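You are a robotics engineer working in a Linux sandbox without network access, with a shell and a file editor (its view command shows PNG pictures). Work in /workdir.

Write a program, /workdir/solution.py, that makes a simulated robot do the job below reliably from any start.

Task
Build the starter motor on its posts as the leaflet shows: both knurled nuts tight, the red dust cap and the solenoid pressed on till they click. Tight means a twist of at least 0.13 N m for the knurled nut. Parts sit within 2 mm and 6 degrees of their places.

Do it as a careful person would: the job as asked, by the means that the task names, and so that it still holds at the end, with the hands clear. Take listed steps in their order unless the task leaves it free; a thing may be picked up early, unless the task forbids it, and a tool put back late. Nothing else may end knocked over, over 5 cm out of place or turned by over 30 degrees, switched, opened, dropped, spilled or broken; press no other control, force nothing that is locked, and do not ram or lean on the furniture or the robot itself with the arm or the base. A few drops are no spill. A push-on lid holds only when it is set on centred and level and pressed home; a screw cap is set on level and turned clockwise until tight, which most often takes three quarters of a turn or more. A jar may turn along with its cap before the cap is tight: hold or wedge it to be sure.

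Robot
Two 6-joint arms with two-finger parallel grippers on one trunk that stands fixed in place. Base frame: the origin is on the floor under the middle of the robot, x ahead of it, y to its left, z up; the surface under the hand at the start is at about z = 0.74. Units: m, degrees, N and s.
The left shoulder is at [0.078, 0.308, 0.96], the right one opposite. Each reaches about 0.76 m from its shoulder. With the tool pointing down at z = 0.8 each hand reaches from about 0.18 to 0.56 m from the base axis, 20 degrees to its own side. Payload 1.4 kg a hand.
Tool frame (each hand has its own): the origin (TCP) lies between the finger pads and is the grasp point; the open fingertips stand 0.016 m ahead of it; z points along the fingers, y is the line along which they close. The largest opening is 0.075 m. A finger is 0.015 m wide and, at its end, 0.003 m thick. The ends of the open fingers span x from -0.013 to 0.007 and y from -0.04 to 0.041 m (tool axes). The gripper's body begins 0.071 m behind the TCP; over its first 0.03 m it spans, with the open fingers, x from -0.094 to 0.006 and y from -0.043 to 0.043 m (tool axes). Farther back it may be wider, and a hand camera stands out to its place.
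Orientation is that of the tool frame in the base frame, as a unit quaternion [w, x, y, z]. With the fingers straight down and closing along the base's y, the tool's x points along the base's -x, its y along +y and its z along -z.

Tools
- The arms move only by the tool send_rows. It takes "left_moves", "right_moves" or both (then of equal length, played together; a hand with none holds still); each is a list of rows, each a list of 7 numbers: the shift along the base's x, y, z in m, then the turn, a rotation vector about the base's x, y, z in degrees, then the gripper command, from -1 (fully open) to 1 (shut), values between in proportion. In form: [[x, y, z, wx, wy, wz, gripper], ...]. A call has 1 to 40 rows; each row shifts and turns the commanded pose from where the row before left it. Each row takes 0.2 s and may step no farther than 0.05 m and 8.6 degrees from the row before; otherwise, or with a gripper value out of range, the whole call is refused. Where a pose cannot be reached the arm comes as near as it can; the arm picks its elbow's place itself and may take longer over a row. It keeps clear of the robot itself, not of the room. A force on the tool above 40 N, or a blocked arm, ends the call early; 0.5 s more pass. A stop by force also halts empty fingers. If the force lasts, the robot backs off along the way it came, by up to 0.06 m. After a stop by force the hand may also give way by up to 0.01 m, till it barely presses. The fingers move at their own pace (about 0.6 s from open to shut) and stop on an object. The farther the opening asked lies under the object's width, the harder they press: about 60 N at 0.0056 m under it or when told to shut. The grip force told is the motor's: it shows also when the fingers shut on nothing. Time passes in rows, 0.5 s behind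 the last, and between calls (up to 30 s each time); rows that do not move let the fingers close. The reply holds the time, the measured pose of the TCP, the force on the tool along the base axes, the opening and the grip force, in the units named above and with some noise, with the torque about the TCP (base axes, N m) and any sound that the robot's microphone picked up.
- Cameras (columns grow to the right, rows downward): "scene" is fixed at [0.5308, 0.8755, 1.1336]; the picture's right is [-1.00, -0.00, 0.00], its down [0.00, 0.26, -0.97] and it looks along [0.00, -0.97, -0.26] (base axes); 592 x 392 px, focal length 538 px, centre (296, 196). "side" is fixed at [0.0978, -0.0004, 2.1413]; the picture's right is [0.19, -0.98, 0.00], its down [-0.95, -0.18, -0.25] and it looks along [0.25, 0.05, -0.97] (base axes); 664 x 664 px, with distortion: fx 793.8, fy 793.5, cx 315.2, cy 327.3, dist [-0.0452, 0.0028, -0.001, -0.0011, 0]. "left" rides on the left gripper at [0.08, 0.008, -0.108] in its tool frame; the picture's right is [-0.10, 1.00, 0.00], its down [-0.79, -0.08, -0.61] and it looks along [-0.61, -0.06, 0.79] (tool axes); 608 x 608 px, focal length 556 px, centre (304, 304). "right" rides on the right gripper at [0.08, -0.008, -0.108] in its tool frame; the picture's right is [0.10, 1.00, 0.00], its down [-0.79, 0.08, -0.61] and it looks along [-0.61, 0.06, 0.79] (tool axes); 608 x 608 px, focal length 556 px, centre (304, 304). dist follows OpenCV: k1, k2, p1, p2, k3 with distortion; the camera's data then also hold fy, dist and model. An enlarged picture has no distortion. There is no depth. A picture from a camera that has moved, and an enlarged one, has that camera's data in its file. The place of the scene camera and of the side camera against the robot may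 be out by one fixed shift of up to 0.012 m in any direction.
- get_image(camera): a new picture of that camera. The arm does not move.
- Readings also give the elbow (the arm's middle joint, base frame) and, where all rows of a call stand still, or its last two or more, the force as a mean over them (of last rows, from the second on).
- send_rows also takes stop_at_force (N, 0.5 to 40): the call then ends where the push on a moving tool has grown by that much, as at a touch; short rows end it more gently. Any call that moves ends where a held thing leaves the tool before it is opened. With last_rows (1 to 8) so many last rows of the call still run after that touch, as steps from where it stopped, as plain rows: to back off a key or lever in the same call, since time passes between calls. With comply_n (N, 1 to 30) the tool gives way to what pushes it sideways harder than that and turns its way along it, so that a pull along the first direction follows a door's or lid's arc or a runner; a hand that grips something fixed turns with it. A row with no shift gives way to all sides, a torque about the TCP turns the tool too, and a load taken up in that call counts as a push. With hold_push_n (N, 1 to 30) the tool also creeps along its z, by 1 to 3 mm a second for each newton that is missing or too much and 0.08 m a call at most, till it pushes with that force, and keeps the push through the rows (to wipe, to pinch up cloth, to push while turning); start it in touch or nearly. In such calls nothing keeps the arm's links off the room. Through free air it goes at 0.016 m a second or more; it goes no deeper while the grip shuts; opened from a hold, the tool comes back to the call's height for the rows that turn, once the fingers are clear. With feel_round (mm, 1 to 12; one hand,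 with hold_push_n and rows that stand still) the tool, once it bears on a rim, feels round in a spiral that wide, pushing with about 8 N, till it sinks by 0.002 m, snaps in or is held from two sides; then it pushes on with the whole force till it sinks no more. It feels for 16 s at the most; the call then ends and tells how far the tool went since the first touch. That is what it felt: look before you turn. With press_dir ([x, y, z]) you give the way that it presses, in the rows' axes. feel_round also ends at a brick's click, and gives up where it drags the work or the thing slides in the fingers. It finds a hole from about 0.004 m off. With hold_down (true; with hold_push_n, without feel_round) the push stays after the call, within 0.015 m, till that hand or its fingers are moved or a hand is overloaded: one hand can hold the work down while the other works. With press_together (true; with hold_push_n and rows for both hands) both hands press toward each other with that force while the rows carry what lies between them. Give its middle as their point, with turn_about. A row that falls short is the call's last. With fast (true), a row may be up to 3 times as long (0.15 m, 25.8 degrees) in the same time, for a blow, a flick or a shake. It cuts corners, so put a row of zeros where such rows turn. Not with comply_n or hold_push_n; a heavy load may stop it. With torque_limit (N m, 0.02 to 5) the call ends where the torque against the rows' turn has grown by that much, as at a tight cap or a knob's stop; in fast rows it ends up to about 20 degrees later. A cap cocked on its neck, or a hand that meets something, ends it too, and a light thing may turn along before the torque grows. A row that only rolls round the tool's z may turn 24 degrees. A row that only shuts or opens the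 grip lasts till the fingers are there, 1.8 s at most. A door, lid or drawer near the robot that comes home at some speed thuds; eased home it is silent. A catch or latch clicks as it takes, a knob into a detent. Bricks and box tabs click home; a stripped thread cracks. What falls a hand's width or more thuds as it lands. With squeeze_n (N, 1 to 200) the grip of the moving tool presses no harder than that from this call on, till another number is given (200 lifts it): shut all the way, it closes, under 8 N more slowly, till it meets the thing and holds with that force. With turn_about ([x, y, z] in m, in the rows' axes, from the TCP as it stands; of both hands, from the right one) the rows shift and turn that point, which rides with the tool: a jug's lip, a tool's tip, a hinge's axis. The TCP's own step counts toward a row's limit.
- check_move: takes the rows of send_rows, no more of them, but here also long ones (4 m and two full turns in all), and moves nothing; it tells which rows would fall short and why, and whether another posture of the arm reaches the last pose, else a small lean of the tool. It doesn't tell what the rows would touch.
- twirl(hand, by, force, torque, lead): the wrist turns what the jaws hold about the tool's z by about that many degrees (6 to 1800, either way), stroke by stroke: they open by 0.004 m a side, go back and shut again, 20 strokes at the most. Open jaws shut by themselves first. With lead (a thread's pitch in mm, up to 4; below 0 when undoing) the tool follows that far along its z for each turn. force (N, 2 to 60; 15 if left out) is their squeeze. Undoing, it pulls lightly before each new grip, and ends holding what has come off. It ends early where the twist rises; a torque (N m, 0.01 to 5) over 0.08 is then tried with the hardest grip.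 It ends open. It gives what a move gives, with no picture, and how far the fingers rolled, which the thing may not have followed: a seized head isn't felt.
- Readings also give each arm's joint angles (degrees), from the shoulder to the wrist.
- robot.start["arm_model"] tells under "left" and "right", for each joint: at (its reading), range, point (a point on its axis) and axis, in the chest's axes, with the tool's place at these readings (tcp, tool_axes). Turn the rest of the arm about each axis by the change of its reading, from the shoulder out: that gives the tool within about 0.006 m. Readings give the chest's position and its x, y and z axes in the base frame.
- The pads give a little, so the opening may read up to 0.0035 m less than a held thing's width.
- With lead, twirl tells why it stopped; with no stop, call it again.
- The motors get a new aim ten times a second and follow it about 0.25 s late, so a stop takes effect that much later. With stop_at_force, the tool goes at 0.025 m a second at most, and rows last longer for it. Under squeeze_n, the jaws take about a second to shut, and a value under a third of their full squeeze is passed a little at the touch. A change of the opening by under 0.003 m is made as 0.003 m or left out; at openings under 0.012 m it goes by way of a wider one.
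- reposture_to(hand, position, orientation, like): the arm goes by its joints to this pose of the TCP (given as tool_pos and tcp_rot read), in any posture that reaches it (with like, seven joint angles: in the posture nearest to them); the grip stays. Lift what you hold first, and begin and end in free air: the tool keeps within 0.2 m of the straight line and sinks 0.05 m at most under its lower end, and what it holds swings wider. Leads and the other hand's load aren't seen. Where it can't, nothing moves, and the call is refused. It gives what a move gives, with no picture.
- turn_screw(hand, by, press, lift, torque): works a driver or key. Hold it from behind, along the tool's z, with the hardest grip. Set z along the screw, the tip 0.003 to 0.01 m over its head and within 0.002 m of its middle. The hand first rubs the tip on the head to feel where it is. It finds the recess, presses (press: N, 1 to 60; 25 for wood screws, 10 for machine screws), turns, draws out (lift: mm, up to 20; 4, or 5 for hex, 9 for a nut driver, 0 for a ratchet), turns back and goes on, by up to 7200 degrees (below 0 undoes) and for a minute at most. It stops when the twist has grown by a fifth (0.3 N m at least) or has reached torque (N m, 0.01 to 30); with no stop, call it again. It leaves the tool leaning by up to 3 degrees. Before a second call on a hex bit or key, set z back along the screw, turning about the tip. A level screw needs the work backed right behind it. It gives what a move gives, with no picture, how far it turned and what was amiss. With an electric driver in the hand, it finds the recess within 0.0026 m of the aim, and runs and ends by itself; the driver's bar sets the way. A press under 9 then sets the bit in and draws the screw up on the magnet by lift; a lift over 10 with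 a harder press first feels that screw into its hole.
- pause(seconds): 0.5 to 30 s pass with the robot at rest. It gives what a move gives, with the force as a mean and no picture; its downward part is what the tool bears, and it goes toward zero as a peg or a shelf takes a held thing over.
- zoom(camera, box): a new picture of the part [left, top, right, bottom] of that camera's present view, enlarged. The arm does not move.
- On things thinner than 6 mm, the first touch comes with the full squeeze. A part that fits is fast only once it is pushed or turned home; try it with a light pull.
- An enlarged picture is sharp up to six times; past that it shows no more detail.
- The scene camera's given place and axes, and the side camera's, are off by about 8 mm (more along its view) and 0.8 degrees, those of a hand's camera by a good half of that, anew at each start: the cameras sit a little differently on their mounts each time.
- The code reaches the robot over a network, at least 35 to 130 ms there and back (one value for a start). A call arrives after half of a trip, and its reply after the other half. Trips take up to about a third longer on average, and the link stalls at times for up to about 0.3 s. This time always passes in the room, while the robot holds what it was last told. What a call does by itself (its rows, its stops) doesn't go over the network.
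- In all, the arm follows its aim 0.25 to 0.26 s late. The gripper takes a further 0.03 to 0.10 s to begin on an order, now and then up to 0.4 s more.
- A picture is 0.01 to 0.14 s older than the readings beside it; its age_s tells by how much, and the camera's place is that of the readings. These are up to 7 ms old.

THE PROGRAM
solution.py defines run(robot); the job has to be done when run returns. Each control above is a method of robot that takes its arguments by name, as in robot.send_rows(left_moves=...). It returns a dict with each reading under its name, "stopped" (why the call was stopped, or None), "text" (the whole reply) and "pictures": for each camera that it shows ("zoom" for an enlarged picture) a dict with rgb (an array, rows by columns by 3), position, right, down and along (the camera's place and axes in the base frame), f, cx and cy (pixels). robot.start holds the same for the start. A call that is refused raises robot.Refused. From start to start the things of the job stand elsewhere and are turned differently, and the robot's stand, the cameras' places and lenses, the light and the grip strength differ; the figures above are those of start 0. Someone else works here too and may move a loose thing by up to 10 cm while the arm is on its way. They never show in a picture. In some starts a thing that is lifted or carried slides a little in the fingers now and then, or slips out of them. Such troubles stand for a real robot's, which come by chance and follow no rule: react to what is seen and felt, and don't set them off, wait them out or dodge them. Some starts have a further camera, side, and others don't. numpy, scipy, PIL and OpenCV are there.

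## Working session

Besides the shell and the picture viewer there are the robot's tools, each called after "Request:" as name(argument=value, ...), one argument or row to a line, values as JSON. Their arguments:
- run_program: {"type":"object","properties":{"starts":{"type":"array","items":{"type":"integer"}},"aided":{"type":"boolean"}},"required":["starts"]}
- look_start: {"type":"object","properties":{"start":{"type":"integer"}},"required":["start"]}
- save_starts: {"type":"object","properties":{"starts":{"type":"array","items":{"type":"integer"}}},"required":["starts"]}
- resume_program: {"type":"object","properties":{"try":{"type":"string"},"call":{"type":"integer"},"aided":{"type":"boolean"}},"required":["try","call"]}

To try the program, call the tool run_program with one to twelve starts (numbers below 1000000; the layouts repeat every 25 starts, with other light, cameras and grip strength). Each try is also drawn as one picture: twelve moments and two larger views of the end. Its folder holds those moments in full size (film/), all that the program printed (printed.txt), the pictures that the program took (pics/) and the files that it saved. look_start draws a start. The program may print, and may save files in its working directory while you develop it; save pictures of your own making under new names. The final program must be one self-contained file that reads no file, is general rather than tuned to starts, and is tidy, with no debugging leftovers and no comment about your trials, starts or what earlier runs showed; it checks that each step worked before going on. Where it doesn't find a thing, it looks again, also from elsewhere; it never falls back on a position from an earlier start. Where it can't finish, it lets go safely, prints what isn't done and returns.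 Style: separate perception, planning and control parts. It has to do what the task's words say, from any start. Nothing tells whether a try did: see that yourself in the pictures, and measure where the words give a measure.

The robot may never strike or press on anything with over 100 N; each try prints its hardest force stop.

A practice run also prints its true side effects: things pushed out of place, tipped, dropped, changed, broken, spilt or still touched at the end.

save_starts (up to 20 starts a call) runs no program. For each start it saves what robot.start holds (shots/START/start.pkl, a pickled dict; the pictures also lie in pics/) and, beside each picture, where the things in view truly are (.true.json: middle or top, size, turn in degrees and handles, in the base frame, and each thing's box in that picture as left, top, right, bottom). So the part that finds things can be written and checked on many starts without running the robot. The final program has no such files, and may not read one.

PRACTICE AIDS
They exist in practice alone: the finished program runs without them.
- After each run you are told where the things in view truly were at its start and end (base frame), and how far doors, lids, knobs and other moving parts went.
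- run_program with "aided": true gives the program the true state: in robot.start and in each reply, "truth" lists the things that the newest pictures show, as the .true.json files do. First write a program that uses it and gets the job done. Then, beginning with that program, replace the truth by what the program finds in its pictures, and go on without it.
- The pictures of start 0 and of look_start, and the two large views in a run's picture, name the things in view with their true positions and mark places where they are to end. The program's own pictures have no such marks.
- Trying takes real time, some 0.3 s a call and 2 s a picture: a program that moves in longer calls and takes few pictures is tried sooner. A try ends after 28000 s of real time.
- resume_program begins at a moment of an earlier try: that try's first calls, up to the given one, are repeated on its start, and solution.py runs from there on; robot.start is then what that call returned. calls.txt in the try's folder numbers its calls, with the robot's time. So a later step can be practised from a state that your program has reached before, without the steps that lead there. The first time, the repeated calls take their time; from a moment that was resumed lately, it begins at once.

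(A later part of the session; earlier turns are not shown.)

```bash
cd /workdir; cat src/e_fitting.py src/f_calibration.py src/g_world.py
```

```text
from d_parts import *

EDGE_BIAS = 0.08 * MM


class View:
    """A picture with its camera's pose (x right, y down, z ahead)."""

    def __init__(self, rgb, f, centre, camera):
        self.rgb, self.f, self.centre, self.camera = rgb, f, np.array(centre, float), camera
        self.size = np.array(rgb.shape[1::-1])
        self.doubt, self.doubt_point = np.zeros((6, 6)), np.zeros(3)
        self._levels = {}

    @property
    def eye(self):
        return self.camera[:3, 3]

    def project(self, points):
        local = (np.asarray(points) - self.eye) @ self.camera[:3, :3]
        return local[..., :2] / np.maximum(local[..., 2:], 1e-3) * self.f + self.centre

    def rays(self, pixels):
        flat = (np.asarray(pixels, float) - self.centre) / self.f
        return np.concatenate([flat, np.ones_like(flat[..., :1])], -1) @ self.camera[:3, :3].T

    def on_level(self, pixels, z):
        rays = self.rays(pixels)
        return self.eye + rays * ((z - self.eye[2]) / np.minimum(rays[..., 2:], -1e-3))

    def pixel_size(self, point):
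        return max((point - self.eye) @ self.camera[:3, 2], 0.02) / self.f

    def shows(self, pixels, border=3):
        return ((pixels > border) & (pixels < self.size - border)).all(-1)

    def gradients(self, level):
        """Colour gradients of the picture shrunk by 2**level, in units of its noise floor."""
        if level not in self._levels:
            image = np.log(self.rgb.astype(np.float32) + 30)
            if level:
                image = cv2.resize(image, None, fx=0.5 ** level, fy=0.5 ** level, interpolation=cv2.INTER_AREA)
            image = cv2.GaussianBlur(image, (0, 0), 0.7 if level else 0.9)
            gx, gy = cv2.Scharr(image, -1, 1, 0) / 32, cv2.Scharr(image, -1, 0, 1) / 32
            floor = max(3.0 * np.median(np.sqrt((gx[::3, ::3] ** 2 + gy[::3, ::3] ** 2).sum(2))), 0.016)
            self._levels[level] = np.dstack([gx, gy]) / min(floor, 0.04)
        return self._levels[level]

    def find_edges(self, pixels, normals, spread):
        """Offsets (pixels) along the normals to the likeliest edges near by, and how distinct those are (0 to 1)."""
        level = int(np.clip(math.log2(max(np.median(spread), 1) / 1.6), 0, 3))
        scale = 2 ** level
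        reach = int(min(3 * np.max(spread) / scale + 2, 24))
        steps = np.arange(-reach, reach + 1, dtype=np.float32)
        spots = ((pixels / scale - 0.5)[:, None] + normals[:, None] * steps[:, None]).astype(np.float32)
        g = cv2.remap(self.gradients(level), spots[..., 0], spots[..., 1], cv2.INTER_LINEAR)
        nx, ny = (normals[:, None, k:k + 1].astype(np.float32) for k in (0, 1))
        across = ((g[..., :3] * nx + g[..., 3:] * ny) ** 2).sum(2)
        aligned = across / ((g ** 2).sum(2) + 1e-6)
        g = np.sqrt(across)
        before, here, after = g[:, :-2], g[:, 1:-1], g[:, 2:]
        offsets = (steps[1:-1] + 0.5 * (after - before) / np.maximum(2 * here - before - after, 1e-6)) * scale
        distinct = (across / (across + 1) * aligned ** 3)[:, 1:-1] * ((here >= before) & (here > after))
        merit = distinct * np.sqrt(here) / (1 + (offsets / spread[:, None]) ** 2 / 2) ** 2
        rows, best = np.arange(len(pixels)), merit.argmax(1)
        found = distinct[rows, best]
        return np.where(found > 0, offsets[rows, best], 0.0), found


def seen_edges(shape, T, view, occluders=(), most=600):
    """The edge points of a shape at pose T that a view shows, in the shape's frame."""
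    edges = shape.outline(apply(inv(T), view.eye), most)
    points = apply(T, edges[0])
    keep = view.shows(view.project(points)) & ((points - view.eye) @ view.camera[:3, 2] > 0.03)
    keep[keep] = ~hidden(view.eye, points[keep], occluders)
    return [e[keep] for e in edges]


def project_edges(view, T, points, tangents):
    """World points, their pixels, the edges' normals in the picture, and pixels moved along those per metre."""
    world = apply(T, points)
    R = view.camera[:3, :3]
    local, along = (world - view.eye) @ R, tangents @ T[:3, :3].T @ R
    flat = local[:, :2] / local[:, 2:]
    direction = along[:, :2] - flat * along[:, 2:]
    normals = direction[:, ::-1] * [1, -1] / (np.linalg.norm(direction, axis=1, keepdims=True) + 1e-9)
    rates = np.c_[normals, -(normals * flat).sum(1)] * (view.f / local[:, 2:]) @ R.T
    return world, flat * view.f + view.centre, normals, rates


def stiffness(shift, tilt, R=None):
    """Information matrix of a pose from its spreads (mm, degrees; one or three values) along the axes R."""
    spreads = np.r_[np.broadcast_to(shift, 3) * MM, np.radians(np.broadcast_to(tilt, 3))]
    axes = np.kron(np.eye(2), np.eye(3) if R is None else R)
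    return axes @ np.diag(spreads ** -2.0) @ axes.T


def carried(offset):
    """Turns a small motion (shift, turn) about one point into the same motion about the point offset from it."""
    M = np.eye(6)
    M[:3, 3:] = np.cross(offset, np.eye(3))
    return M


def nudged(T, motion, point):
    return shifted(turned_about(T, rot(motion[3:]), point), motion[:3])


def motion_between(A, B, point):
    """The small motion about a point that takes pose A to pose B."""
    M = B @ inv(A)
    return np.r_[apply(M, point) - point, rotvec(M[:3, :3])]


class Fit:
    """A fitted pose, the share of its edges that each view bears out, and its information about a point."""

    def __init__(self, T, scores, counts, information, point, seen_at):
        self.T, self.scores, self.counts = T, np.array(scores), np.array(counts)
        self.information, self.point, self.seen_at = information, point, seen_at
        self.count = self.counts.sum()
        self.score = self.scores @ self.counts / max(self.count, 1)

    def covariance(self, point):
        M = carried(point - self.point)
        return M @ np.linalg.inv(self.information) @ M.T


def view_doubt(view, shape, point):
    """Covariance of where a view puts a shape that no number of edges makes smaller."""
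    ray = point - view.eye
    M = carried(point - view.doubt_point)
    doubt = M @ view.doubt @ M.T + np.diag([EDGE_BIAS ** 2] * 3 + [(EDGE_BIAS / shape.radius) ** 2] * 3)
    doubt[:3, :3] += np.outer(ray, ray) * (1.5 * EDGE_BIAS / shape.radius) ** 2
    return doubt


def match_edges(view, T, edges, spread):
    """For each edge point: the picture's nearest edge, how distinct that is, the search width and a weight."""
    points, tangents, rough, contour = edges
    world, pixels, normals, _ = project_edges(view, T, points, tangents)
    size = view.pixel_size(world.mean(0))
    width = np.hypot(max(spread / size, 1.0), rough / size)
    offsets, distinct = view.find_edges(pixels, normals, width)
    return pixels + normals * offsets[:, None], distinct, width, np.where(contour, 1.0, 0.6)


def fit_pose(shape, start, views, prior, occluders=(), slack=2.0, pivot=None, expected=None, most=600, finest=0.12,
             edges=None):
    """Pulls a shape's edges onto the edges of the views. slack (mm) is how far off the start may be.

    prior is the information matrix about the pose expected (the start if left out), for shifts of the pivot
    (in the shape's frame) and turns about it. Each view may see the shape a little off, as its doubt allows."""
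    pivot = shape.middle if pivot is None else pivot
    expected = start if expected is None else expected
    T, information, offsets = start, prior, np.zeros((len(views), 6))
    scores, counts = np.zeros(len(views)), np.zeros(len(views))
    finest = max(finest * MM, min(view.pixel_size(apply(T, shape.middle)) for view in views))
    stages = max(int(math.log(finest / (slack * MM)) / math.log(0.62) + 0.6), 0)
    spreads = [slack * MM * 0.62 ** k for k in range(stages)] + [finest] * 2
    M = carried(T[:3, :3] @ (pivot - shape.middle))
    doubts = [M @ view_doubt(view, shape, apply(T, shape.middle)) @ M.T for view in views]
    given, edges = edges, [edges] * len(views)
    for stage, spread in enumerate(spreads):
        seen_at = [nudged(T, offset, apply(T, pivot)) for offset in offsets]
        if given is None and (stage % 3 == 0 or stage == len(spreads) - 1):
            edges = [seen_edges(shape, at, view, occluders, most) for view, at in zip(views, seen_at)]
        matches = {k: match_edges(view, seen_at[k], edges[k], spread)
                   for k, view in enumerate(views) if len(edges[k][0]) > 3}
        for _ in range(2):
            centre = apply(T, pivot)
            information, pull = prior.copy(), -prior @ motion_between(expected, T, apply(expected, pivot))
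            terms, scores[:], counts[:] = {}, 0, 0
            for k, (targets, distinct, width, weight) in matches.items():
                world, pixels, normals, rates = project_edges(views[k], nudged(T, offsets[k], centre), *edges[k][:2])
                residual = ((targets - pixels) * normals).sum(1)
                J = np.c_[rates, np.cross(world - centre, rates)]
                w = distinct * weight / (1 + (residual / width) ** 2) ** 1.5 / (2 * width) ** 2
                H = (J.T * w) @ J
                K = np.linalg.inv(np.eye(6) + H @ doubts[k])
                terms[k] = K @ H, K @ (J.T @ (w * residual) + H @ offsets[k])
                information, pull = information + terms[k][0], pull + terms[k][1]
                borne = np.minimum(distinct * 1.5, 1) / (1 + (residual / width / 1.5) ** 4)
                scores[k], counts[k] = borne @ weight / weight.sum(), len(weight)
            step = np.linalg.solve(information, pull)
            T = nudged(T, step, centre)
            for k, (H, b) in terms.items():
                offsets[k] = doubts[k] @ (b - H @ step)
    centre = apply(T, pivot)
    return Fit(T, scores, counts, information, centre, [nudged(T, offset, centre) for offset in offsets])


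def orientation_maps(view, level):
    """For each of eight edge directions, how well each pixel of the shrunk picture shows an edge that way."""
    key = ("orientation", level)
    if key not in view._levels:
        g = view.gradients(level)
        total = (g ** 2).sum(2)
        maps = []
        for a in np.arange(8) * np.pi / 8:
            across = ((g[..., :3] * math.cos(a) + g[..., 3:] * math.sin(a)) ** 2).sum(2)
            maps.append(across / (across + 3) * (across / (total + 1e-6)) ** 4)
        maps = np.array(maps, np.float32)
        clutter = cv2.blur(maps.mean(0), (9, 9))
        view._levels[key] = np.pad(maps - clutter, ((0, 0), (128, 128), (128, 128)))
    return view._levels[key]


def slide_search(shape, T, view, reach, occluders=(), grain=0.7, most=150, edges=None):
    """Slides a shape across the picture by up to reach (mm); gives the best match's merit and shift in pixels."""
    size = view.pixel_size(apply(T, shape.middle))
    level = int(np.clip(round(math.log2(grain * MM / size)), 0, 3))
    scale = 2 ** level
    points, tangents, _, contour = edges or seen_edges(shape, T, view, occluders, most)
    if len(points) < 8:
        return 0.0, np.zeros(2)
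    _, pixels, normals, _ = project_edges(view, T, points, tangents)
    maps = orientation_maps(view, level)
    w = int(np.clip(reach * MM / size / scale, 1, 120))
    bins = np.round(np.arctan2(normals[:, 1], normals[:, 0]) * 8 / np.pi).astype(int) % 8
    spots = np.clip(pixels / scale, 0, view.size / scale - 1).astype(int) + 128
    total = np.zeros((2 * w + 1, 2 * w + 1), np.float32)
    for k, (u, v), outer in zip(bins.tolist(), spots.tolist(), contour.tolist()):
        patch = maps[k, v - w:v + w + 1, u - w:u + w + 1]
        total += patch if outer else 0.6 * patch
    v, u = np.unravel_index(total.argmax(), total.shape)
    return total[v, u] / np.where(contour, 1.0, 0.6).sum(), np.array([u - w, v - w], float) * scale


def slid(T, view, shift, point, level=False):
    """The pose moved so that point goes by shift pixels: at the same depth, or with level at the same height."""
    pixel = view.project(point) + shift
    if level:
        return shifted(T, view.on_level(pixel, point[2]) - point)
    return shifted(T, view.eye + view.rays(pixel) * ((point - view.eye) @ view.camera[:3, 2]) - point)


def swung(T, view, shift, point):
    """The pose turned about the camera so that point goes by shift pixels."""
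    return turned_about(T, aligning(point - view.eye, view.rays(view.project(point) + shift)), view.eye)
from e_fitting import *
from b_kinematics import *

Posture = namedtuple("Posture", "hand q lash")
USUAL_PLAY = 0.13
ARM_SCATTER = np.diag([(0.55 * MM) ** 2] * 3 + [math.radians(0.14) ** 2] * 3)


def camera_pose(picture):
    axes = np.column_stack([picture["right"], picture["down"], picture["along"]])
    return pose(Rotation.from_matrix(axes).as_matrix(), picture["position"])


def view_of(picture, camera=None):
    return View(picture["rgb"], picture["f"], (picture["cx"], picture["cy"]),
                camera_pose(picture) if camera is None else camera)


class Calibration:
    """Where the hands, their cameras and the bench truly are, learnt from pictures by a Kalman filter.

    For each hand the state holds the joints' offsets (degrees), the play of the first joint (degrees) and the error
    of the camera's mount (mm, degrees); then come the bench's position (mm) and turn (degrees)."""

    def __init__(self, start):
        self.given_mounts = {hand: inv(arm_chain(hand, joint_reading(start, hand))[0])
                             @ camera_pose(start["pictures"][hand]) for hand in HANDS}
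        self.state = np.r_[np.zeros(26), 400, 0, 740 + BOARD_THICKNESS / MM, 0]
        spreads = 2 * [1.0, 0.7, 1.0, 1.7, 1.7, 1.7, 0.05, 3, 3, 4.5, 0.3, 0.3, 0.3] + [200, 200, 2, 10]
        self.covariance = np.diag(np.square(spreads, dtype=float))

    def of_hand(self, hand, state=None):
        return (self.state if state is None else state)[13 * HANDS.index(hand):][:13]

    def offsets(self, hand, lash=0.0, state=None):
        mine = self.of_hand(hand, state)
        return mine[:6] - np.eye(6)[0] * lash * (USUAL_PLAY + mine[6])

    def mount(self, hand, state=None):
        mine = self.of_hand(hand, state)
        return self.given_mounts[hand] @ pose(rot(np.radians(mine[10:])), mine[7:10] * MM)

    def tool(self, posture, state=None):
        return arm_chain(posture.hand, posture.q + self.offsets(posture.hand, posture.lash, state))[0]

    def camera(self, posture, state=None):
        return self.tool(posture, state) @ self.mount(posture.hand, state)

    def bench(self, state=None):
        x, y, z, yaw = (self.state if state is None else state)[26:]
        return pose(turn(EZ, yaw), np.array([x, y, z]) * MM)

    def guess_bench(self, T):
        self.state[[26, 27, 29]] = *T[:2, 3] / MM, yaw_of(T[:3, 0])

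    def slopes(self, error_of, state, hand):
        error, slopes = error_of(state), np.zeros((6, len(state)))
        for k in [*range(13 * HANDS.index(hand), 13 * HANDS.index(hand) + 13), 26, 27, 28, 29]:
            slopes[:, k] = (error_of(state + 0.01 * np.eye(len(state))[k]) - error) / 0.01
        return error, slopes

    def correct(self, error_of, noise, hand):
        """Takes in one measurement unless it is far out. Tells whether it did."""
        state = self.state
        for _ in range(2):
            error, slopes = self.slopes(error_of, state, hand)
            error = error + slopes @ (self.state - state)
            weight = np.linalg.inv(slopes @ self.covariance @ slopes.T + noise)
            gain = self.covariance @ slopes.T @ weight
            state = self.state - gain @ error
        if error @ weight @ error > 60:
            return False
        self.state, self.covariance = state, self.covariance - gain @ slopes @ self.covariance
        return True

    def learn_bench(self, posture, view, fit):
        """Learns from where a hand's camera saw the housing."""
        seen = inv(view.camera) @ fit.T
        return self.correct(lambda state: motion_between(self.camera(posture, state) @ seen, self.bench(state), fit.point),
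                            fit.covariance(fit.point) + ARM_SCATTER, posture.hand)

    def learn_mount(self, hand, camera, fit):
        """Learns from where a camera, taken to sit at a pose in the tool frame, saw its own fingers."""
        seen = inv(camera) @ fit.T
        return self.correct(lambda state: motion_between(self.mount(hand, state) @ seen, np.eye(4), fit.point),
                            fit.covariance(fit.point), hand)

    def doubt(self, posture, point):
        """Covariance of where a hand's camera puts a point against the bench."""
        seen = inv(self.camera(posture)) @ self.bench()
        _, slopes = self.slopes(lambda state: motion_between(self.camera(posture, state) @ seen, self.bench(state), point),
                                self.state, posture.hand)
        return slopes @ self.covariance @ slopes.T + ARM_SCATTER


def finger_pair(width):
    """The ends of both fingers as one shape in the tool frame."""
    return Shape([solid.placed(pose(p=EY * side * width / 2)) for side in (-1, 1) for solid in FINGERS[side].solids[:4]])


def fit_fingers(view, width, reach):
    """Finds a hand's own fingers in a view whose camera pose is given in the tool frame."""
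    shape = finger_pair(width)
    points, tangents, rough, contour = seen_edges(shape, np.eye(4), view, most=2000)
    keep = contour & (points[:, 2] > -45 * MM)
    edges = [e[keep] for e in (points, tangents, rough, contour)]
    starts = []
    for nearer in np.linspace(-reach, reach, 7) * MM:
        T = pose(p=unit(view.eye) * nearer)
        merit, shift = slide_search(shape, T, view, reach, edges=edges, grain=0.4)
        starts.append((merit, slid(T, view, shift, T[:3, 3])))
    start = max(starts, key=lambda s: s[0])[1]
    return fit_pose(shape, start, [view], stiffness(12, 0.4), slack=1.5, pivot=view.eye, expected=np.eye(4), edges=edges)
from b_kinematics import *
from d_parts import *

ROOMY = 14 * MM
LOOSELY_SEATED = (PINION, FORK, CARRIER, PLANET, ARMATURE, PLUNGER, SPRING)
MOUNT = Shape([box(20, 130, -420, 420, 780, 838, "black")]
              + [Tube(65, 838, 1010, "black", at=(60, k * 300)) for k in (-1, 1)])


class Thing:
    """A part, where it was last seen."""

    def __init__(self, kind, T, score=1.0):
        self.kind, self.T, self.score = kind, T, score

    @property
    def body(self):
        return self.kind.shape, self.T

    @property
    def middle(self):
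        return apply(self.T, self.kind.shape.middle)


class World:
    """What is known of the work place, in the base frame."""

    def __init__(self, bench):
        self.bench, self.board = bench, bench[:2, 3].copy()
        self.loose, self.built, self.fixtures = [], [], []
        self._shape = 0, HOUSING

    @property
    def board_top(self):
        return self.bench[2, 3]

    def on_board(self, points, beyond=0.0):
        return (np.abs((points[..., :2] - self.board) @ self.bench[:2, :2]) < BOARD_HALF + beyond).all(-1)

    def ground(self, points, beyond=0.0):
        return self.board_top - BOARD_THICKNESS * ~self.on_board(points, beyond)

    def motor(self, without=None):
        return [(HOUSING, self.bench)] + [(thing.kind.shape, self.bench @ thing.T) for thing in self.built if thing is not without]

    def built_part(self, kind):
        return next(thing for thing in self.built if thing.kind is kind)

    def drift(self, step, height):
        """How far the base of a step has taken the step's axis sideways, at a height (mm)."""
        if step.base is None:
            return np.zeros(3)
        ideal = seat_pose(next(s for s in STEPS if s.kind is step.base))
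        point = np.r_[step.seat[:2], height] * MM
        return self.bench[:3, :3] @ (apply(self.built_part(step.base).T @ inv(ideal), point) - point) * [1, 1, 0]

    def seat(self, step):
        return shifted(self.bench @ seat_pose(step), self.drift(step, step.seat[2]) * step.gates[-1].on_base)

    def motor_shape(self):
        """The housing and what is built on it, less the parts that sit loosely, as one shape in the bench frame."""
        firm = [thing for thing in self.built if thing.kind not in LOOSELY_SEATED]
        if self._shape[0] != len(firm):
            solids = [solid.placed(upright(thing.T, thing.kind.shape.middle)) for thing in firm for solid in thing.kind.shape.solids]
            self._shape = len(firm), Shape(HOUSING.solids + solids, slot=SLOT)
        return self._shape[1]

    def bodies(self, without=None):
        return self.motor() + [thing.body for thing in self.loose if thing is not without] + self.fixtures


def box_distance(*sides):
    outside = np.sqrt(sum(np.maximum(side, 0) ** 2 for side in sides))
    return outside + np.minimum(functools.reduce(np.maximum, sides), 0)


def gripper_distance(points, shut, opened):
    """Distance of points (tool frame) from the gripper, with all that its fingers sweep between two openings."""
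    x, y, z = points[..., 0] / MM, np.abs(points[..., 1]) / MM, points[..., 2] / MM
    front, back, thick = (np.interp(z, FINGER_SECTIONS[::-1, 0], FINGER_SECTIONS[::-1, k]) for k in (1, 2, 3))
    finger = box_distance(np.maximum(x - front, 0.75 * (back - x)),
                          np.maximum(shut / MM / 2 - y, y - opened / MM / 2 - thick), np.abs(z + 27.5) - 43.5)
    body = box_distance(np.abs(x + 44) - 51, y - 46, np.abs(z + 82.5) - 17.5)
    motor = box_distance(np.hypot(x + 44, y) - 31, np.abs(z + 150) - 55)
    camera = np.minimum(box_distance(np.hypot(x - 87, z + 122) - 17, y - 22),
                        box_distance(np.abs(x - 30) - 50, y - 12, np.abs(z + 125) - 7))
    sway = 0.028 * np.clip(5 - z, 0, 150)
    return (np.minimum(np.minimum(finger, body), np.minimum(motor, camera)) - sway) * MM


def finger_rims():
    """Points along the edges of the end of a finger, its pad at y = 0."""
    z = np.array([16, 13.5, 11, 8, 5.5, 1, -4, -9, -14.5, -25, -36, -51.5, -71])
    front, back, thick = (np.interp(z, FINGER_SECTIONS[::-1, 0], FINGER_SECTIONS[::-1, k]) for k in (1, 2, 3))
    return np.vstack([np.c_[x, y, z] for x in (front, back) for y in (0 * z, thick)] + [[0, 0, 16], [0, 2.7, 16]]) * MM


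FINGER_RIMS = finger_rims()
BODY_CORNERS = np.array([(x, k * y, z) for k in (-1, 0, 1) for x, y, z in (
    (7, 46, -65), (-95, 46, -65), (-95, 46, -100), (89, 22, -105), (104, 22, -120), (85, 22, -139), (-44, 31, -200),
    (-75, 0, -200), (-13, 0, -200))]) * MM


def gripper_points(widths):
    """Corners and edges of the gripper at several openings, (n, m, 3)."""
    finger = FINGER_RIMS + np.multiply.outer(widths / 2, EY)[:, None]
    return np.concatenate([finger, finger * [1, -1, 1], np.broadcast_to(BODY_CORNERS, (len(widths), *BODY_CORNERS.shape))], 1)


def transformed(poses, points):
    return points @ poses[:, :3, :3].transpose(0, 2, 1) + poses[:, None, :3, 3]


def localized(poses, points):
    return (points - poses[:, None, :3, 3]) @ poses[:, :3, :3]


def ground_clearance(world, tools, opened):
    points = transformed(tools, gripper_points(np.broadcast_to(opened, len(tools))))
    return (points[..., 2] - world.ground(points, 4 * MM)).min(1)


class Obstacles:
    """Bodies, each a (shape, pose), that a hand has to keep clear of."""

    def __init__(self, bodies):
        self.bodies = bodies
        self.middles = np.array([apply(T, shape.middle) for shape, T in bodies])
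        self.sizes = np.array([shape.radius for shape, _ in bodies])
        self.points = np.vstack([apply(T, shape.patches()[0]) for shape, T in bodies])
        self.radii = np.concatenate([shape.patches()[1] for shape, _ in bodies])
        self.owners = np.repeat(np.arange(len(bodies)), [len(shape.patches()[1]) for shape, _ in bodies])

    def clearance(self, tools, shut, opened, load=None, enough=ROOMY):
        """For each tool pose the least distance from the bodies, up to enough. load: shape and pose of what is held."""
        shut, opened = (np.broadcast_to(w, len(tools)) for w in (shut, opened))

        def distance(points, rows=slice(None)):
            local = localized(tools[rows], points)
            d = gripper_distance(local, shut[rows, None], opened[rows, None])
            return d if load is None else np.minimum(d, load[0].hull_distance(apply(inv(load[1]), local)))

        near = np.flatnonzero((distance(self.middles) < self.sizes + enough).any(0)[self.owners])
        rough = distance(self.points[near, 0])
        least = rough.min(1, initial=enough)
        rows, columns = np.nonzero((rough - self.radii[near] < least[:, None]) & (least[:, None] > -MM))
        fine = distance(self.points[near[columns]], rows).min(1)
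        np.minimum.at(least, rows, fine)
        close = (fine < 4 * MM) & (least[rows] > -MM)
        rows, owners = rows[close], self.owners[near[columns[close]]]
        for owner in set(owners.tolist()):
            (shape, T), some = self.bodies[owner], np.unique(rows[owners == owner])
            rims = transformed(inv(T) @ tools[some], gripper_points(opened[some]))
            least[some] = np.minimum(least[some], shape.distance(rims.reshape(-1, 3)).reshape(len(some), -1).min(1))
        return least


# The robot keeps these balls (x, y, z, radius in the tool frame) away from its trunk and its other arm.
HAND_BALLS = np.array([(x, k * y, z, r) for k in (-1, 1) for x, y, z, r in (
    (-62, 43, -73, 55), (-7, 37, -62, 51), (3, 27, 16, 36), (95, 10, -130, 27), (-45, 0, -150, 48))]) * MM


def trunk_gap(tools):
    x, y, z = transformed(tools, HAND_BALLS[:, :3]).T
    return (box_distance(x - 0.139, np.abs(y) - 0.42, z - 0.87).T - HAND_BALLS[:, 3]).min(1)


def arm_balls(hand, q):
    """Centres and radii of balls that cover an arm."""
    tool, joints, _ = arm_chain(hand, q)
    links = np.vstack([np.linspace(joints[1], joints[2], 4), np.linspace(joints[2], joints[3], 5)[1:], joints[4]])
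    return np.vstack([links, apply(tool, HAND_BALLS[:, :3])]), np.r_[np.full(len(links), 0.062), HAND_BALLS[:, 3]]


def ball_gap(a, b):
    return (np.linalg.norm(a[0][:, None] - b[0], axis=2) - a[1][:, None] - b[1]).min()
```

```bash
cd /workdir; cat src/h_grasps.py src/i_routes.py
```

```text
from g_world import *

SPIN_STEP = 15
TYPICAL_SQUEEZE_COST = 0.3


def leaning_tool(azimuth, tilt):
    """Tool axes with the fingers leaning from straight down toward a heading, closing level."""
    z = heading(azimuth) * math.sin(math.radians(tilt)) - EZ * math.cos(math.radians(tilt))
    y = heading(azimuth + 90)
    return np.column_stack([cross(y, z), y, z])


def pad_contact(tool, hold):
    """Length (mm) and middle height of the line along which the pads touch a hold, allowing for a small miss."""
    heights = np.arange(hold.z0 + 0.25, hold.z1, 0.5)
    lengths = []
    for miss in (-1.5, 1.5, 0):
        x, _, z = (apply(inv(tool), np.c_[0 * heights + hold.at[0] + miss, 0 * heights, heights] * MM) / MM).T
        front, back = (np.interp(z, FINGER_SECTIONS[::-1, 0], FINGER_SECTIONS[::-1, k]) for k in (1, 2))
        touching = (np.abs(z) < 16) & (x < front) & (x > np.maximum(back, -12))
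        lengths.append(0.5 * touching.sum())
    return min(lengths), heights[touching].mean() if touching.any() else 0.0


def aims_on(kind, hold):
    """Tilts of the tool, points of its pads (mm from their middle, and from their tips) and heights to put those at."""
    span = hold.z1 - hold.z0
    heights = np.arange(hold.z0 - 4, hold.z1 + 6, 1.5) if span < 15 else np.linspace(hold.z0 + 4, hold.z1 - 4, 6)
    yield from itertools.product(range(-130, 141, 10), [(0, 5)] + [(0, 13)] * (span > 11), heights)
    if kind is PLANET:
        yield from itertools.product(range(-45, -9, 5), [(-4.8, 0)], [hold.z1 - 2.5])


def grips_on(kind, hold):
    """Tool poses at a hold, before any turn about the part's axis, with cost, height of the contact, tilt, and
    whether only the corners of the fingers hold."""
    least = min(1.2 if kind is PLANET else 3.5 if kind.grams > 12 else 2.5, hold.z1 - hold.z0 - 0.8)
    for tilt, (aside, depth), h in aims_on(kind, hold):
        R = leaning_tool(0, tilt)
        tool = pose(R, (np.r_[hold.at, h] - R @ [aside, 0, 16 - depth]) * MM)
        length, height = pad_contact(tool, hold)
        if length >= least:
            cost = (1 + kind.grams / 80) * (2 / length - 0.08) + 0.15 * (depth < 10)
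            yield tool, cost + 0.4 * bool(hold.at[1] and not hold.turns), height * MM, tilt, depth == 0


class Grips:
    """All the ways to hold a kind of part: tool poses in its frame. Those of one group differ only by its symmetry."""

    def __init__(self, kind):
        rows, self.groups, itself = [], 0, Obstacles([(kind.shape, np.eye(4))])
        flip = pose(turn(EX, 180), EZ * kind.height)
        for hold in kind.holds:
            turns, width = np.array(hold.turns or range(0, 360, SPIN_STEP)), hold.width * MM
            turned, classes = spins(turns), turns % kind.period if kind.period else 0 * turns
            for tool, cost, height, *style in grips_on(kind, hold):
                tools = turned @ tool
                free = itself.clearance(tools if kind.period else tools[:1], width + 2 * MM, width + 4 * MM, enough=MM) > 0.3 * MM
                for same in set(np.where(free, classes, -1).tolist()) - {-1}:
                    members = tools[free & (classes == same)]
                    rows += [(T, self.groups, cost, width, height, *style) for T in members]
                    rows += [(flip @ T, self.groups, cost, width, kind.height - height, *style) for T in members if kind.flips]
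                    self.groups += 1
        self.tools, self.group, self.cost, self.width, self.contact, self.tilt, self.shallow = map(np.array, zip(*rows))


def spins(turns):
    return np.array([pose(turn(EZ, a)) for a in turns.tolist()])


@functools.lru_cache(None)
def grips_of(kind):
    return Grips(kind)


def raised(tools, by):
    tools = np.array(tools)
    tools[..., :3, 3] += by
    return tools


def raised_along(tool, shifts):
    return raised(np.tile(tool, (len(shifts), 1, 1)), shifts)


def reach_cost(hand, tools):
    """How awkward tool poses are for an arm; infinite where it can't take them."""
    q, margin = solve_joints(hand, tools)
    cost = 2.0 / np.maximum(margin, 1) + 0.3 * (np.abs(q[:, 4] - 90) / 60) ** 2 + 0.1 * (q[:, 5] / 100) ** 2
    cost += (np.maximum(55 - q[:, 2], 0) / 16) ** 2
    room = trunk_gap(tools)
    return np.where((margin > 4.5) & (room > 3 * MM), cost + 0.5 * (room < 18 * MM), np.inf)


# How the hand comes to a part or leaves it: the grip used, how far above the pose the part is let go, the opening,
# the straight way of the open hand into free air, and that of the hand with the part once it has lifted it free.
Access = namedtuple("Access", "cost index lift opening way carry")


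class Site:
    """A pose of a part, and what each grip costs there. The costs are guesses until they have been checked."""

    def __init__(self, world, thing, T, step=None):
        self.world, self.thing, self.T, self.step = world, thing, T, step
        self.grips = grips_of(thing.kind)
        self.others = Obstacles(world.bodies(without=thing) + [(MOUNT, np.eye(4))])
        self.all = Obstacles(self.others.bodies + [(thing.kind.shape, T)])
        self.lifts = np.unique(np.linspace(0, step.slide if step else 0, 8).round()) * MM
        if thing.kind is PLANET:
            self.lifts = self.lifts[-1:] if step else [-5 * MM * (abs(T[2, 2]) > 0.99)]
        self.tools = T @ self.grips.tools
        self.checked = {}
        self.costs = {hand: self.guess(hand) for hand in HANDS}

    def guess(self, hand):
        tools, kind = self.tools, self.thing.kind
        cost = np.full(len(tools), np.inf)
        least, most = self.step.tilts if self.step else ANY_TILT
        rows = np.flatnonzero((np.abs(tools[:, 2, 1]) < 0.55) & (tools[:, 2, 2] < 0.2)
                              & (self.grips.tilt >= least) & (self.grips.tilt <= most))
        if self.step and kind is PLANET:
            rows = rows[self.grips.shallow[rows]]
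        elif abs(self.T[2, 2]) < 0.99:
            rows = rows[~self.grips.shallow[rows]]
        cost[rows] = reach_cost(hand, tools[rows]) * (1 + self.grips.shallow[rows])
        rows = np.flatnonzero(np.isfinite(cost))
        cost[rows] += 0.5 * reach_cost(hand, raised(tools[rows], EZ * self.headroom()))
        above_ground = ground_clearance(self.world, tools[rows], self.grips.width[rows] + 10 * MM)
        cost[rows] += np.where(above_ground > 1.4 * MM, 2 * MM / np.maximum(above_ground, MM) - 0.05, np.inf)
        lever = np.abs(self.grips.contact - kind.height / 2) * math.hypot(*self.T[:2, 2])
        return cost + 1.5 * np.abs(tools[:, 2, 1]) + lever * kind.grams * 0.2 + TYPICAL_SQUEEZE_COST

    def headroom(self):
        """How far the part has to rise to come free."""
        if self.step is None:
            return 10 * MM if self.thing.kind.stands or self.T[2, 2] < 0.9 else 40 * MM
        return (self.step.gates[0][0] - self.step.seat[2] + 12) * MM

    def best_of_groups(self, hand):
        best = np.full(self.grips.groups, np.inf)
        np.minimum.at(best, self.grips.group, self.costs[hand])
        return best

    def check(self, hand, group):
        """The best access with a grip of a group, or None where checking it has made it dearer."""
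        rows = np.flatnonzero((self.grips.group == group) & np.isfinite(self.costs[hand]))
        rows = rows[np.argsort(self.costs[hand][rows])]
        if (hand, rows[0]) in self.checked:
            return self.checked[hand, rows[0]]
        rows = np.array([k for k in rows[:8] if (hand, k) not in self.checked])
        widths = self.grips.width[rows]
        least = 0.7 * MM if self.step else 2.5 * MM
        margins = (2.0, 4.0) if self.step else (5.0, 9.0)
        best = {}
        for lift, margin in itertools.product(self.lifts[::-1], margins):
            live = np.array([(lift, margin) == (self.lifts[-1], margins[0]) or k in best for k in rows])
            openings = np.minimum(widths[live] + 2 * margin * MM, FULL_OPENING)
            room = self.others.clearance(raised(self.tools[rows[live]], EZ * lift), widths[live], openings, enough=8 * MM)
            for k, opening, space in zip(rows[live], openings, room):
                cost = least / max(space, 1e-4) * 1.5 + 1.2 * lift / max(self.lifts[-1], 15 * MM) + 0.1 * (margin == margins[0])
                if space > least and (k not in best or cost < best[k][0]):
                    best[k] = cost, lift, opening
        for k in rows:
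            ways = self.ways_out(hand, k, *best[k][1:]) if k in best else None
            self.costs[hand][k] += np.inf if ways is None else best[k][0] - TYPICAL_SQUEEZE_COST
            self.checked[hand, k] = None if ways is None else Access(self.costs[hand][k], k, *best[k][1:], *ways)
        return None

    def ways_out(self, hand, index, lift, opening):
        """The ways into free air of the open hand and of the hand with the part, or None."""
        tool, width, shape = self.tools[index], self.grips.width[index], self.thing.kind.shape
        way = way_out(hand, raised(tool, EZ * lift), opening, self.all)
        rising = raised_along(tool, np.outer(np.linspace(lift, self.headroom(), 6)[1:], EZ))
        if way is None or self.others.clearance(rising, width, width, enough=2 * MM).min() < 0.8 * MM:
            return None
        carry = way_out(hand, rising[-1], width, self.others, (shape, inv(self.grips.tools[index])))
        return None if carry is None else (way, carry)


def way_out(hand, tool, opening, obstacles, load=None):
    """The shortest straight way that takes a hand into free air: up, back along its fingers, or aslant."""
    closing, back = tool[:3, 1], -tool[:3, 2]
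    lengths = np.array([4, 10, 18, 28, 40, 55, 70, 85, 100, 120, 140, 160]) * MM
    aside = unit(cross(closing, EZ))
    for direction in [unit(EZ - closing[2] * closing), back, unit(back + EZ)] + [unit(EZ + k * aside) for k in (1, -1)]:
        tools = raised_along(tool, np.outer(lengths, direction))
        room = obstacles.clearance(tools, opening, opening, load)
        good = np.minimum.accumulate(room) > (2.5 if load else 0.7) * MM
        good &= np.minimum.accumulate(solve_joints(hand, tools)[1]) > 3
        good &= (np.minimum.accumulate(room[::-1])[::-1] > 11 * MM) & (lengths > 25 * MM)
        if good.any():
            return direction * lengths[good.argmax()]
    return None


Transfer = namedtuple("Transfer", "cost hand source target take give")


def transfer_costs(source, target):
    style = np.zeros(source.grips.groups)
    style[source.grips.group] = source.grips.cost
    return np.array([style + source.best_of_groups(hand) + target.best_of_groups(hand) for hand in HANDS])


def best_transfer(source, target, at_most=np.inf):
    """The cheapest way to carry a part from one site to another in one grip."""
    while True:
        costs = transfer_costs(source, target)
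        side, group = np.unravel_index(costs.argmin(), costs.shape)
        if not costs[side, group] < at_most:
            return None
        give = target.check(HANDS[side], group)
        take = give and source.check(HANDS[side], group)
        if take:
            return Transfer(costs[side, group], HANDS[side], source, target, take, give)
from h_grasps import *

REGRIP_COST = 2.5
PATH_MARGIN, ARM_MARGIN = 22 * MM, 22 * MM


def resting_pose(kind, spot, attitude, azimuth):
    """A part standing on a spot, or lying there on its side."""
    R = turn(EZ, azimuth) @ (np.eye(3) if attitude == "standing" else turn(EY, kind.lying_tilt))
    T = pose(R, spot - R @ kind.shape.middle)
    return shifted(T, EZ * (spot[2] - apply(T, kind.shape.skin)[:, 2].min()))


def staging_spots(world, thing):
    """Free spots on the board to set a part down on: one near each shoulder and one between them."""
    cells = np.stack(np.meshgrid(np.arange(-0.15, 0.15, 0.015), np.arange(-0.27, 0.28, 0.015)), -1).reshape(-1, 2)
    spots = np.c_[world.board + cells @ world.bench[:2, :2].T, np.full(len(cells), world.board_top)]
    size = thing.kind.shape.radius
    spots = spots[world.on_board(spots, -size - 8 * MM)]
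    room = np.full(len(spots), 0.09)
    for shape, T in world.bodies(without=thing):
        centres = apply(T, shape.patches()[0][:, 0])
        room = np.minimum(room, np.linalg.norm(spots[:, None, :2] - centres[:, :2], axis=2).min(1) - size - 6 * MM)
    spots, room = spots[room > 10 * MM], room[room > 10 * MM]
    reaches = [np.linalg.norm(spots[:, :2] - SHOULDER[:2] * [1, SIDE[hand]], axis=1) for hand in HANDS]
    wants = [np.abs(reaches[0] - 0.3), np.abs(reaches[1] - 0.3), np.maximum(*reaches)]
    return [spots[k] for k in {int(np.argmin(want - 1.5 * room)) for want in wants if len(spots)}]


def staging_sites(world, thing):
    kind = thing.kind
    poses = []
    for spot in staging_spots(world, thing):
        if kind.stands:
            poses += [resting_pose(kind, spot, "standing", a) for a in range(0, kind.period or 1, 30)]
        if kind.lying_tilt and abs(thing.T[2, 2]) < 0.6:
            poses += [resting_pose(kind, spot, "lying", a) for a in range(0, 360, 45)]
    return [Site(world, thing, T) for T in poses]


def best_route(routes):
    """The first transfer of the cheapest of some routes, each a list of sites."""
    settled = {}

    def cost(pair):
        if pair in settled:
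            return settled[pair].cost if settled[pair] else np.inf
        return guesses[pair]

    legs = [list(zip(route, route[1:])) for route in routes]
    guesses = {pair: transfer_costs(*pair).min() for pair in {pair for route in legs for pair in route}}
    while legs:
        route = min(legs, key=lambda route: sum(cost(pair) + REGRIP_COST for pair in route))
        open_pairs = [pair for pair in route if pair not in settled]
        if not np.isfinite(sum(map(cost, route))):
            break
        if not open_pairs:
            return settled[route[0]], len(route)
        settled[open_pairs[-1]] = best_transfer(*open_pairs[-1])
    return None, 0


def next_transfer(world, thing, step, seat):
    """The next move of a part toward its seat: straight there, or to a spot where it can be gripped better."""
    here, there = Site(world, thing, thing.T), Site(world, thing, seat, step)
    direct = best_transfer(here, there)
    if direct and direct.cost < 2 * REGRIP_COST:
        return direct
    stages = staging_sites(world, thing)
    standing = [site for site in stages if site.T[2, 2] > 0.9]
    routes = [[here, there]] + [[here, site, there] for site in stages]
    routes += [[here, first, second, there] for first in stages if first not in standing for second in standing]
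    return best_route(routes)[0]


def joint_steps(hand, a, b, reach, degrees):
    """Joint angles from a (left out) to b, in steps that move the tool by no more than reach and degrees."""
    count = 1
    while True:
        joints = np.linspace(a, b, count + 1)
        tools = [arm_chain(hand, q)[0] for q in joints]
        worst = max(max(d / reach, angle / degrees) for d, angle in map(gap, tools, tools[1:]))
        if worst <= 1:
            return joints[1:], tools[1:]
        count = max(count + 1, int(count * worst))


class Traveller:
    """An arm as the path planner sees it: its opening, what it holds, and the balls that cover the other arm."""

    def __init__(self, world, hand, widths, load, other):
        self.world, self.hand, self.widths, self.load, self.other = world, hand, widths, load, other
        self.obstacles = Obstacles(world.bodies() + [(MOUNT, np.eye(4))])

    def room(self, tools):
        room = np.minimum(self.obstacles.clearance(tools, *self.widths, self.load, PATH_MARGIN),
                          ground_clearance(self.world, tools, self.widths[1]))
        room = np.minimum(room, trunk_gap(tools) + 10 * MM)
        if self.load:
            points = transformed(tools @ self.load[1], self.load[0].skin[::15])
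            room = np.minimum(room, (points[..., 2] - self.world.ground(points, 10 * MM)).min(1))
        return room

    def arm_gap(self, q):
        balls = arm_balls(self.hand, q)
        if self.load:
            middle = apply(arm_chain(self.hand, q)[0] @ self.load[1], self.load[0].middle)
            balls = np.vstack([balls[0], middle]), np.r_[balls[1], self.load[0].radius]
        return ball_gap(balls, self.other)

    def margin_of(self, corners):
        """The share of the wanted distance that a path keeps; less is wanted toward ends that are tight themselves."""
        steps = [joint_steps(self.hand, a, b, 0.018, 6) for a, b in zip(corners, corners[1:])]
        joints = np.vstack([corners[:1]] + [joints for joints, _ in steps])
        tools = np.array([arm_chain(self.hand, corners[0])[0]] + [tool for _, tools in steps for tool in tools])
        way = np.r_[0, np.cumsum(np.linalg.norm(np.diff(tools[:, :3, 3], axis=0), axis=1))]

        def kept(values, margin):
            eased = np.minimum(values[0] + 0.15 * way, values[-1] + 0.15 * (way[-1] - way)) - 3 * MM
            return np.where(values < eased, values / margin, 1).min()

        share = kept(self.room(tools), PATH_MARGIN)
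        return min(share, kept(np.array([self.arm_gap(q) for q in joints]), ARM_MARGIN)) if share > 0.3 else share

    def lifted(self, q, by):
        """The joints with the hand higher up: straight up where the arm reaches, else swung up from the shoulder."""
        above, margin = solve_joints(self.hand, raised(arm_chain(self.hand, q)[0], EZ * by))
        return above[0] if margin[0] > 4 else np.maximum(q - np.eye(6)[1] * by / (7 * MM), JOINT_LOW + 4)

    def path(self, start, goal):
        """Corners of a clear path in the joints, without the start, and the pace for it; None if none is found."""
        heights = (0, 0.04, 0.08, 0.13, 0.19, 0.26)
        options = []
        for up, down, swing in itertools.product(heights, heights, (0, 15, 35)):
            corners = [start] + [self.lifted(start, up)] * (up > 0) + [self.lifted(goal, down)] * (down > 0) + [goal]
            if swing:
                k = 1 + (up > 0)
                middle = (corners[k - 1] + corners[k]) / 2 + np.array([0, -1, 0.4, 0, 0, 0]) * swing
                corners.insert(k, np.clip(middle, JOINT_LOW + 4, JOINT_HIGH - 4))
            options.append(np.array(corners))
        options.sort(key=lambda corners: np.abs(np.diff(corners, axis=0) * [1, 1.3, 1, 0.7, 0.7, 0.7]).max(1).sum())
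        best, most = None, 0.35
        for corners in options:
            share = self.margin_of(corners)
            if share > 0.99:
                return corners[1:], 1.0
            if share > most + 0.05:
                best, most = (corners[1:], 0.5), share
        return best


def looking_tools(mount, distances):
    """Tool poses that put the origin in the free part of the hand camera's picture, and the lines of sight."""
    sight = mount[:3, :3] @ unit([0, -0.22, 1])
    tools, lines = [], []
    for elevation, azimuth in itertools.product((20, 30, 40, 50, 60, 70, 80), range(-180, 180, 15)):
        line = heading(azimuth) * math.cos(math.radians(elevation)) - EZ * math.sin(math.radians(elevation))
        R = frame_from(line, -heading(azimuth)) @ frame_from(sight, EX).T
        for roll, distance in itertools.product(range(-100, 101, 20), distances):
            rolled = turn(line, roll) @ R
            tools.append(pose(rolled, -line * distance - rolled @ mount[:3, 3]))
            lines.append(line * distance)
    return np.array(tools), np.array(lines)


def best_viewpoint(traveller, choices, points, occluders, preference, start):
    """Joints from which a hand's camera sees some points well. preference gives a cost to each line of sight."""
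    tools, lines = choices
    target = points.mean(0)
    tools = raised(tools, target)
    joints = solve_joints(traveller.hand, tools)[0]
    costs = reach_cost(traveller.hand, tools) + preference(lines) + np.abs(joints - start).max(1) / 250
    best, best_cost = None, np.inf
    order = np.argsort(costs)[:np.isfinite(costs).sum()]
    for batch in np.array_split(order, len(order) // 40 + 1):
        if not len(batch) or costs[batch[0]] > best_cost:
            break
        for k in batch[traveller.room(tools[batch]) >= PATH_MARGIN]:
            if costs[k] < best_cost and traveller.arm_gap(joints[k]) > ARM_MARGIN + 10 * MM:
                cost = costs[k] + 3 * hidden(target - lines[k], points, occluders).mean()
                if cost < best_cost:
                    best, best_cost = joints[k], cost
    return best
```

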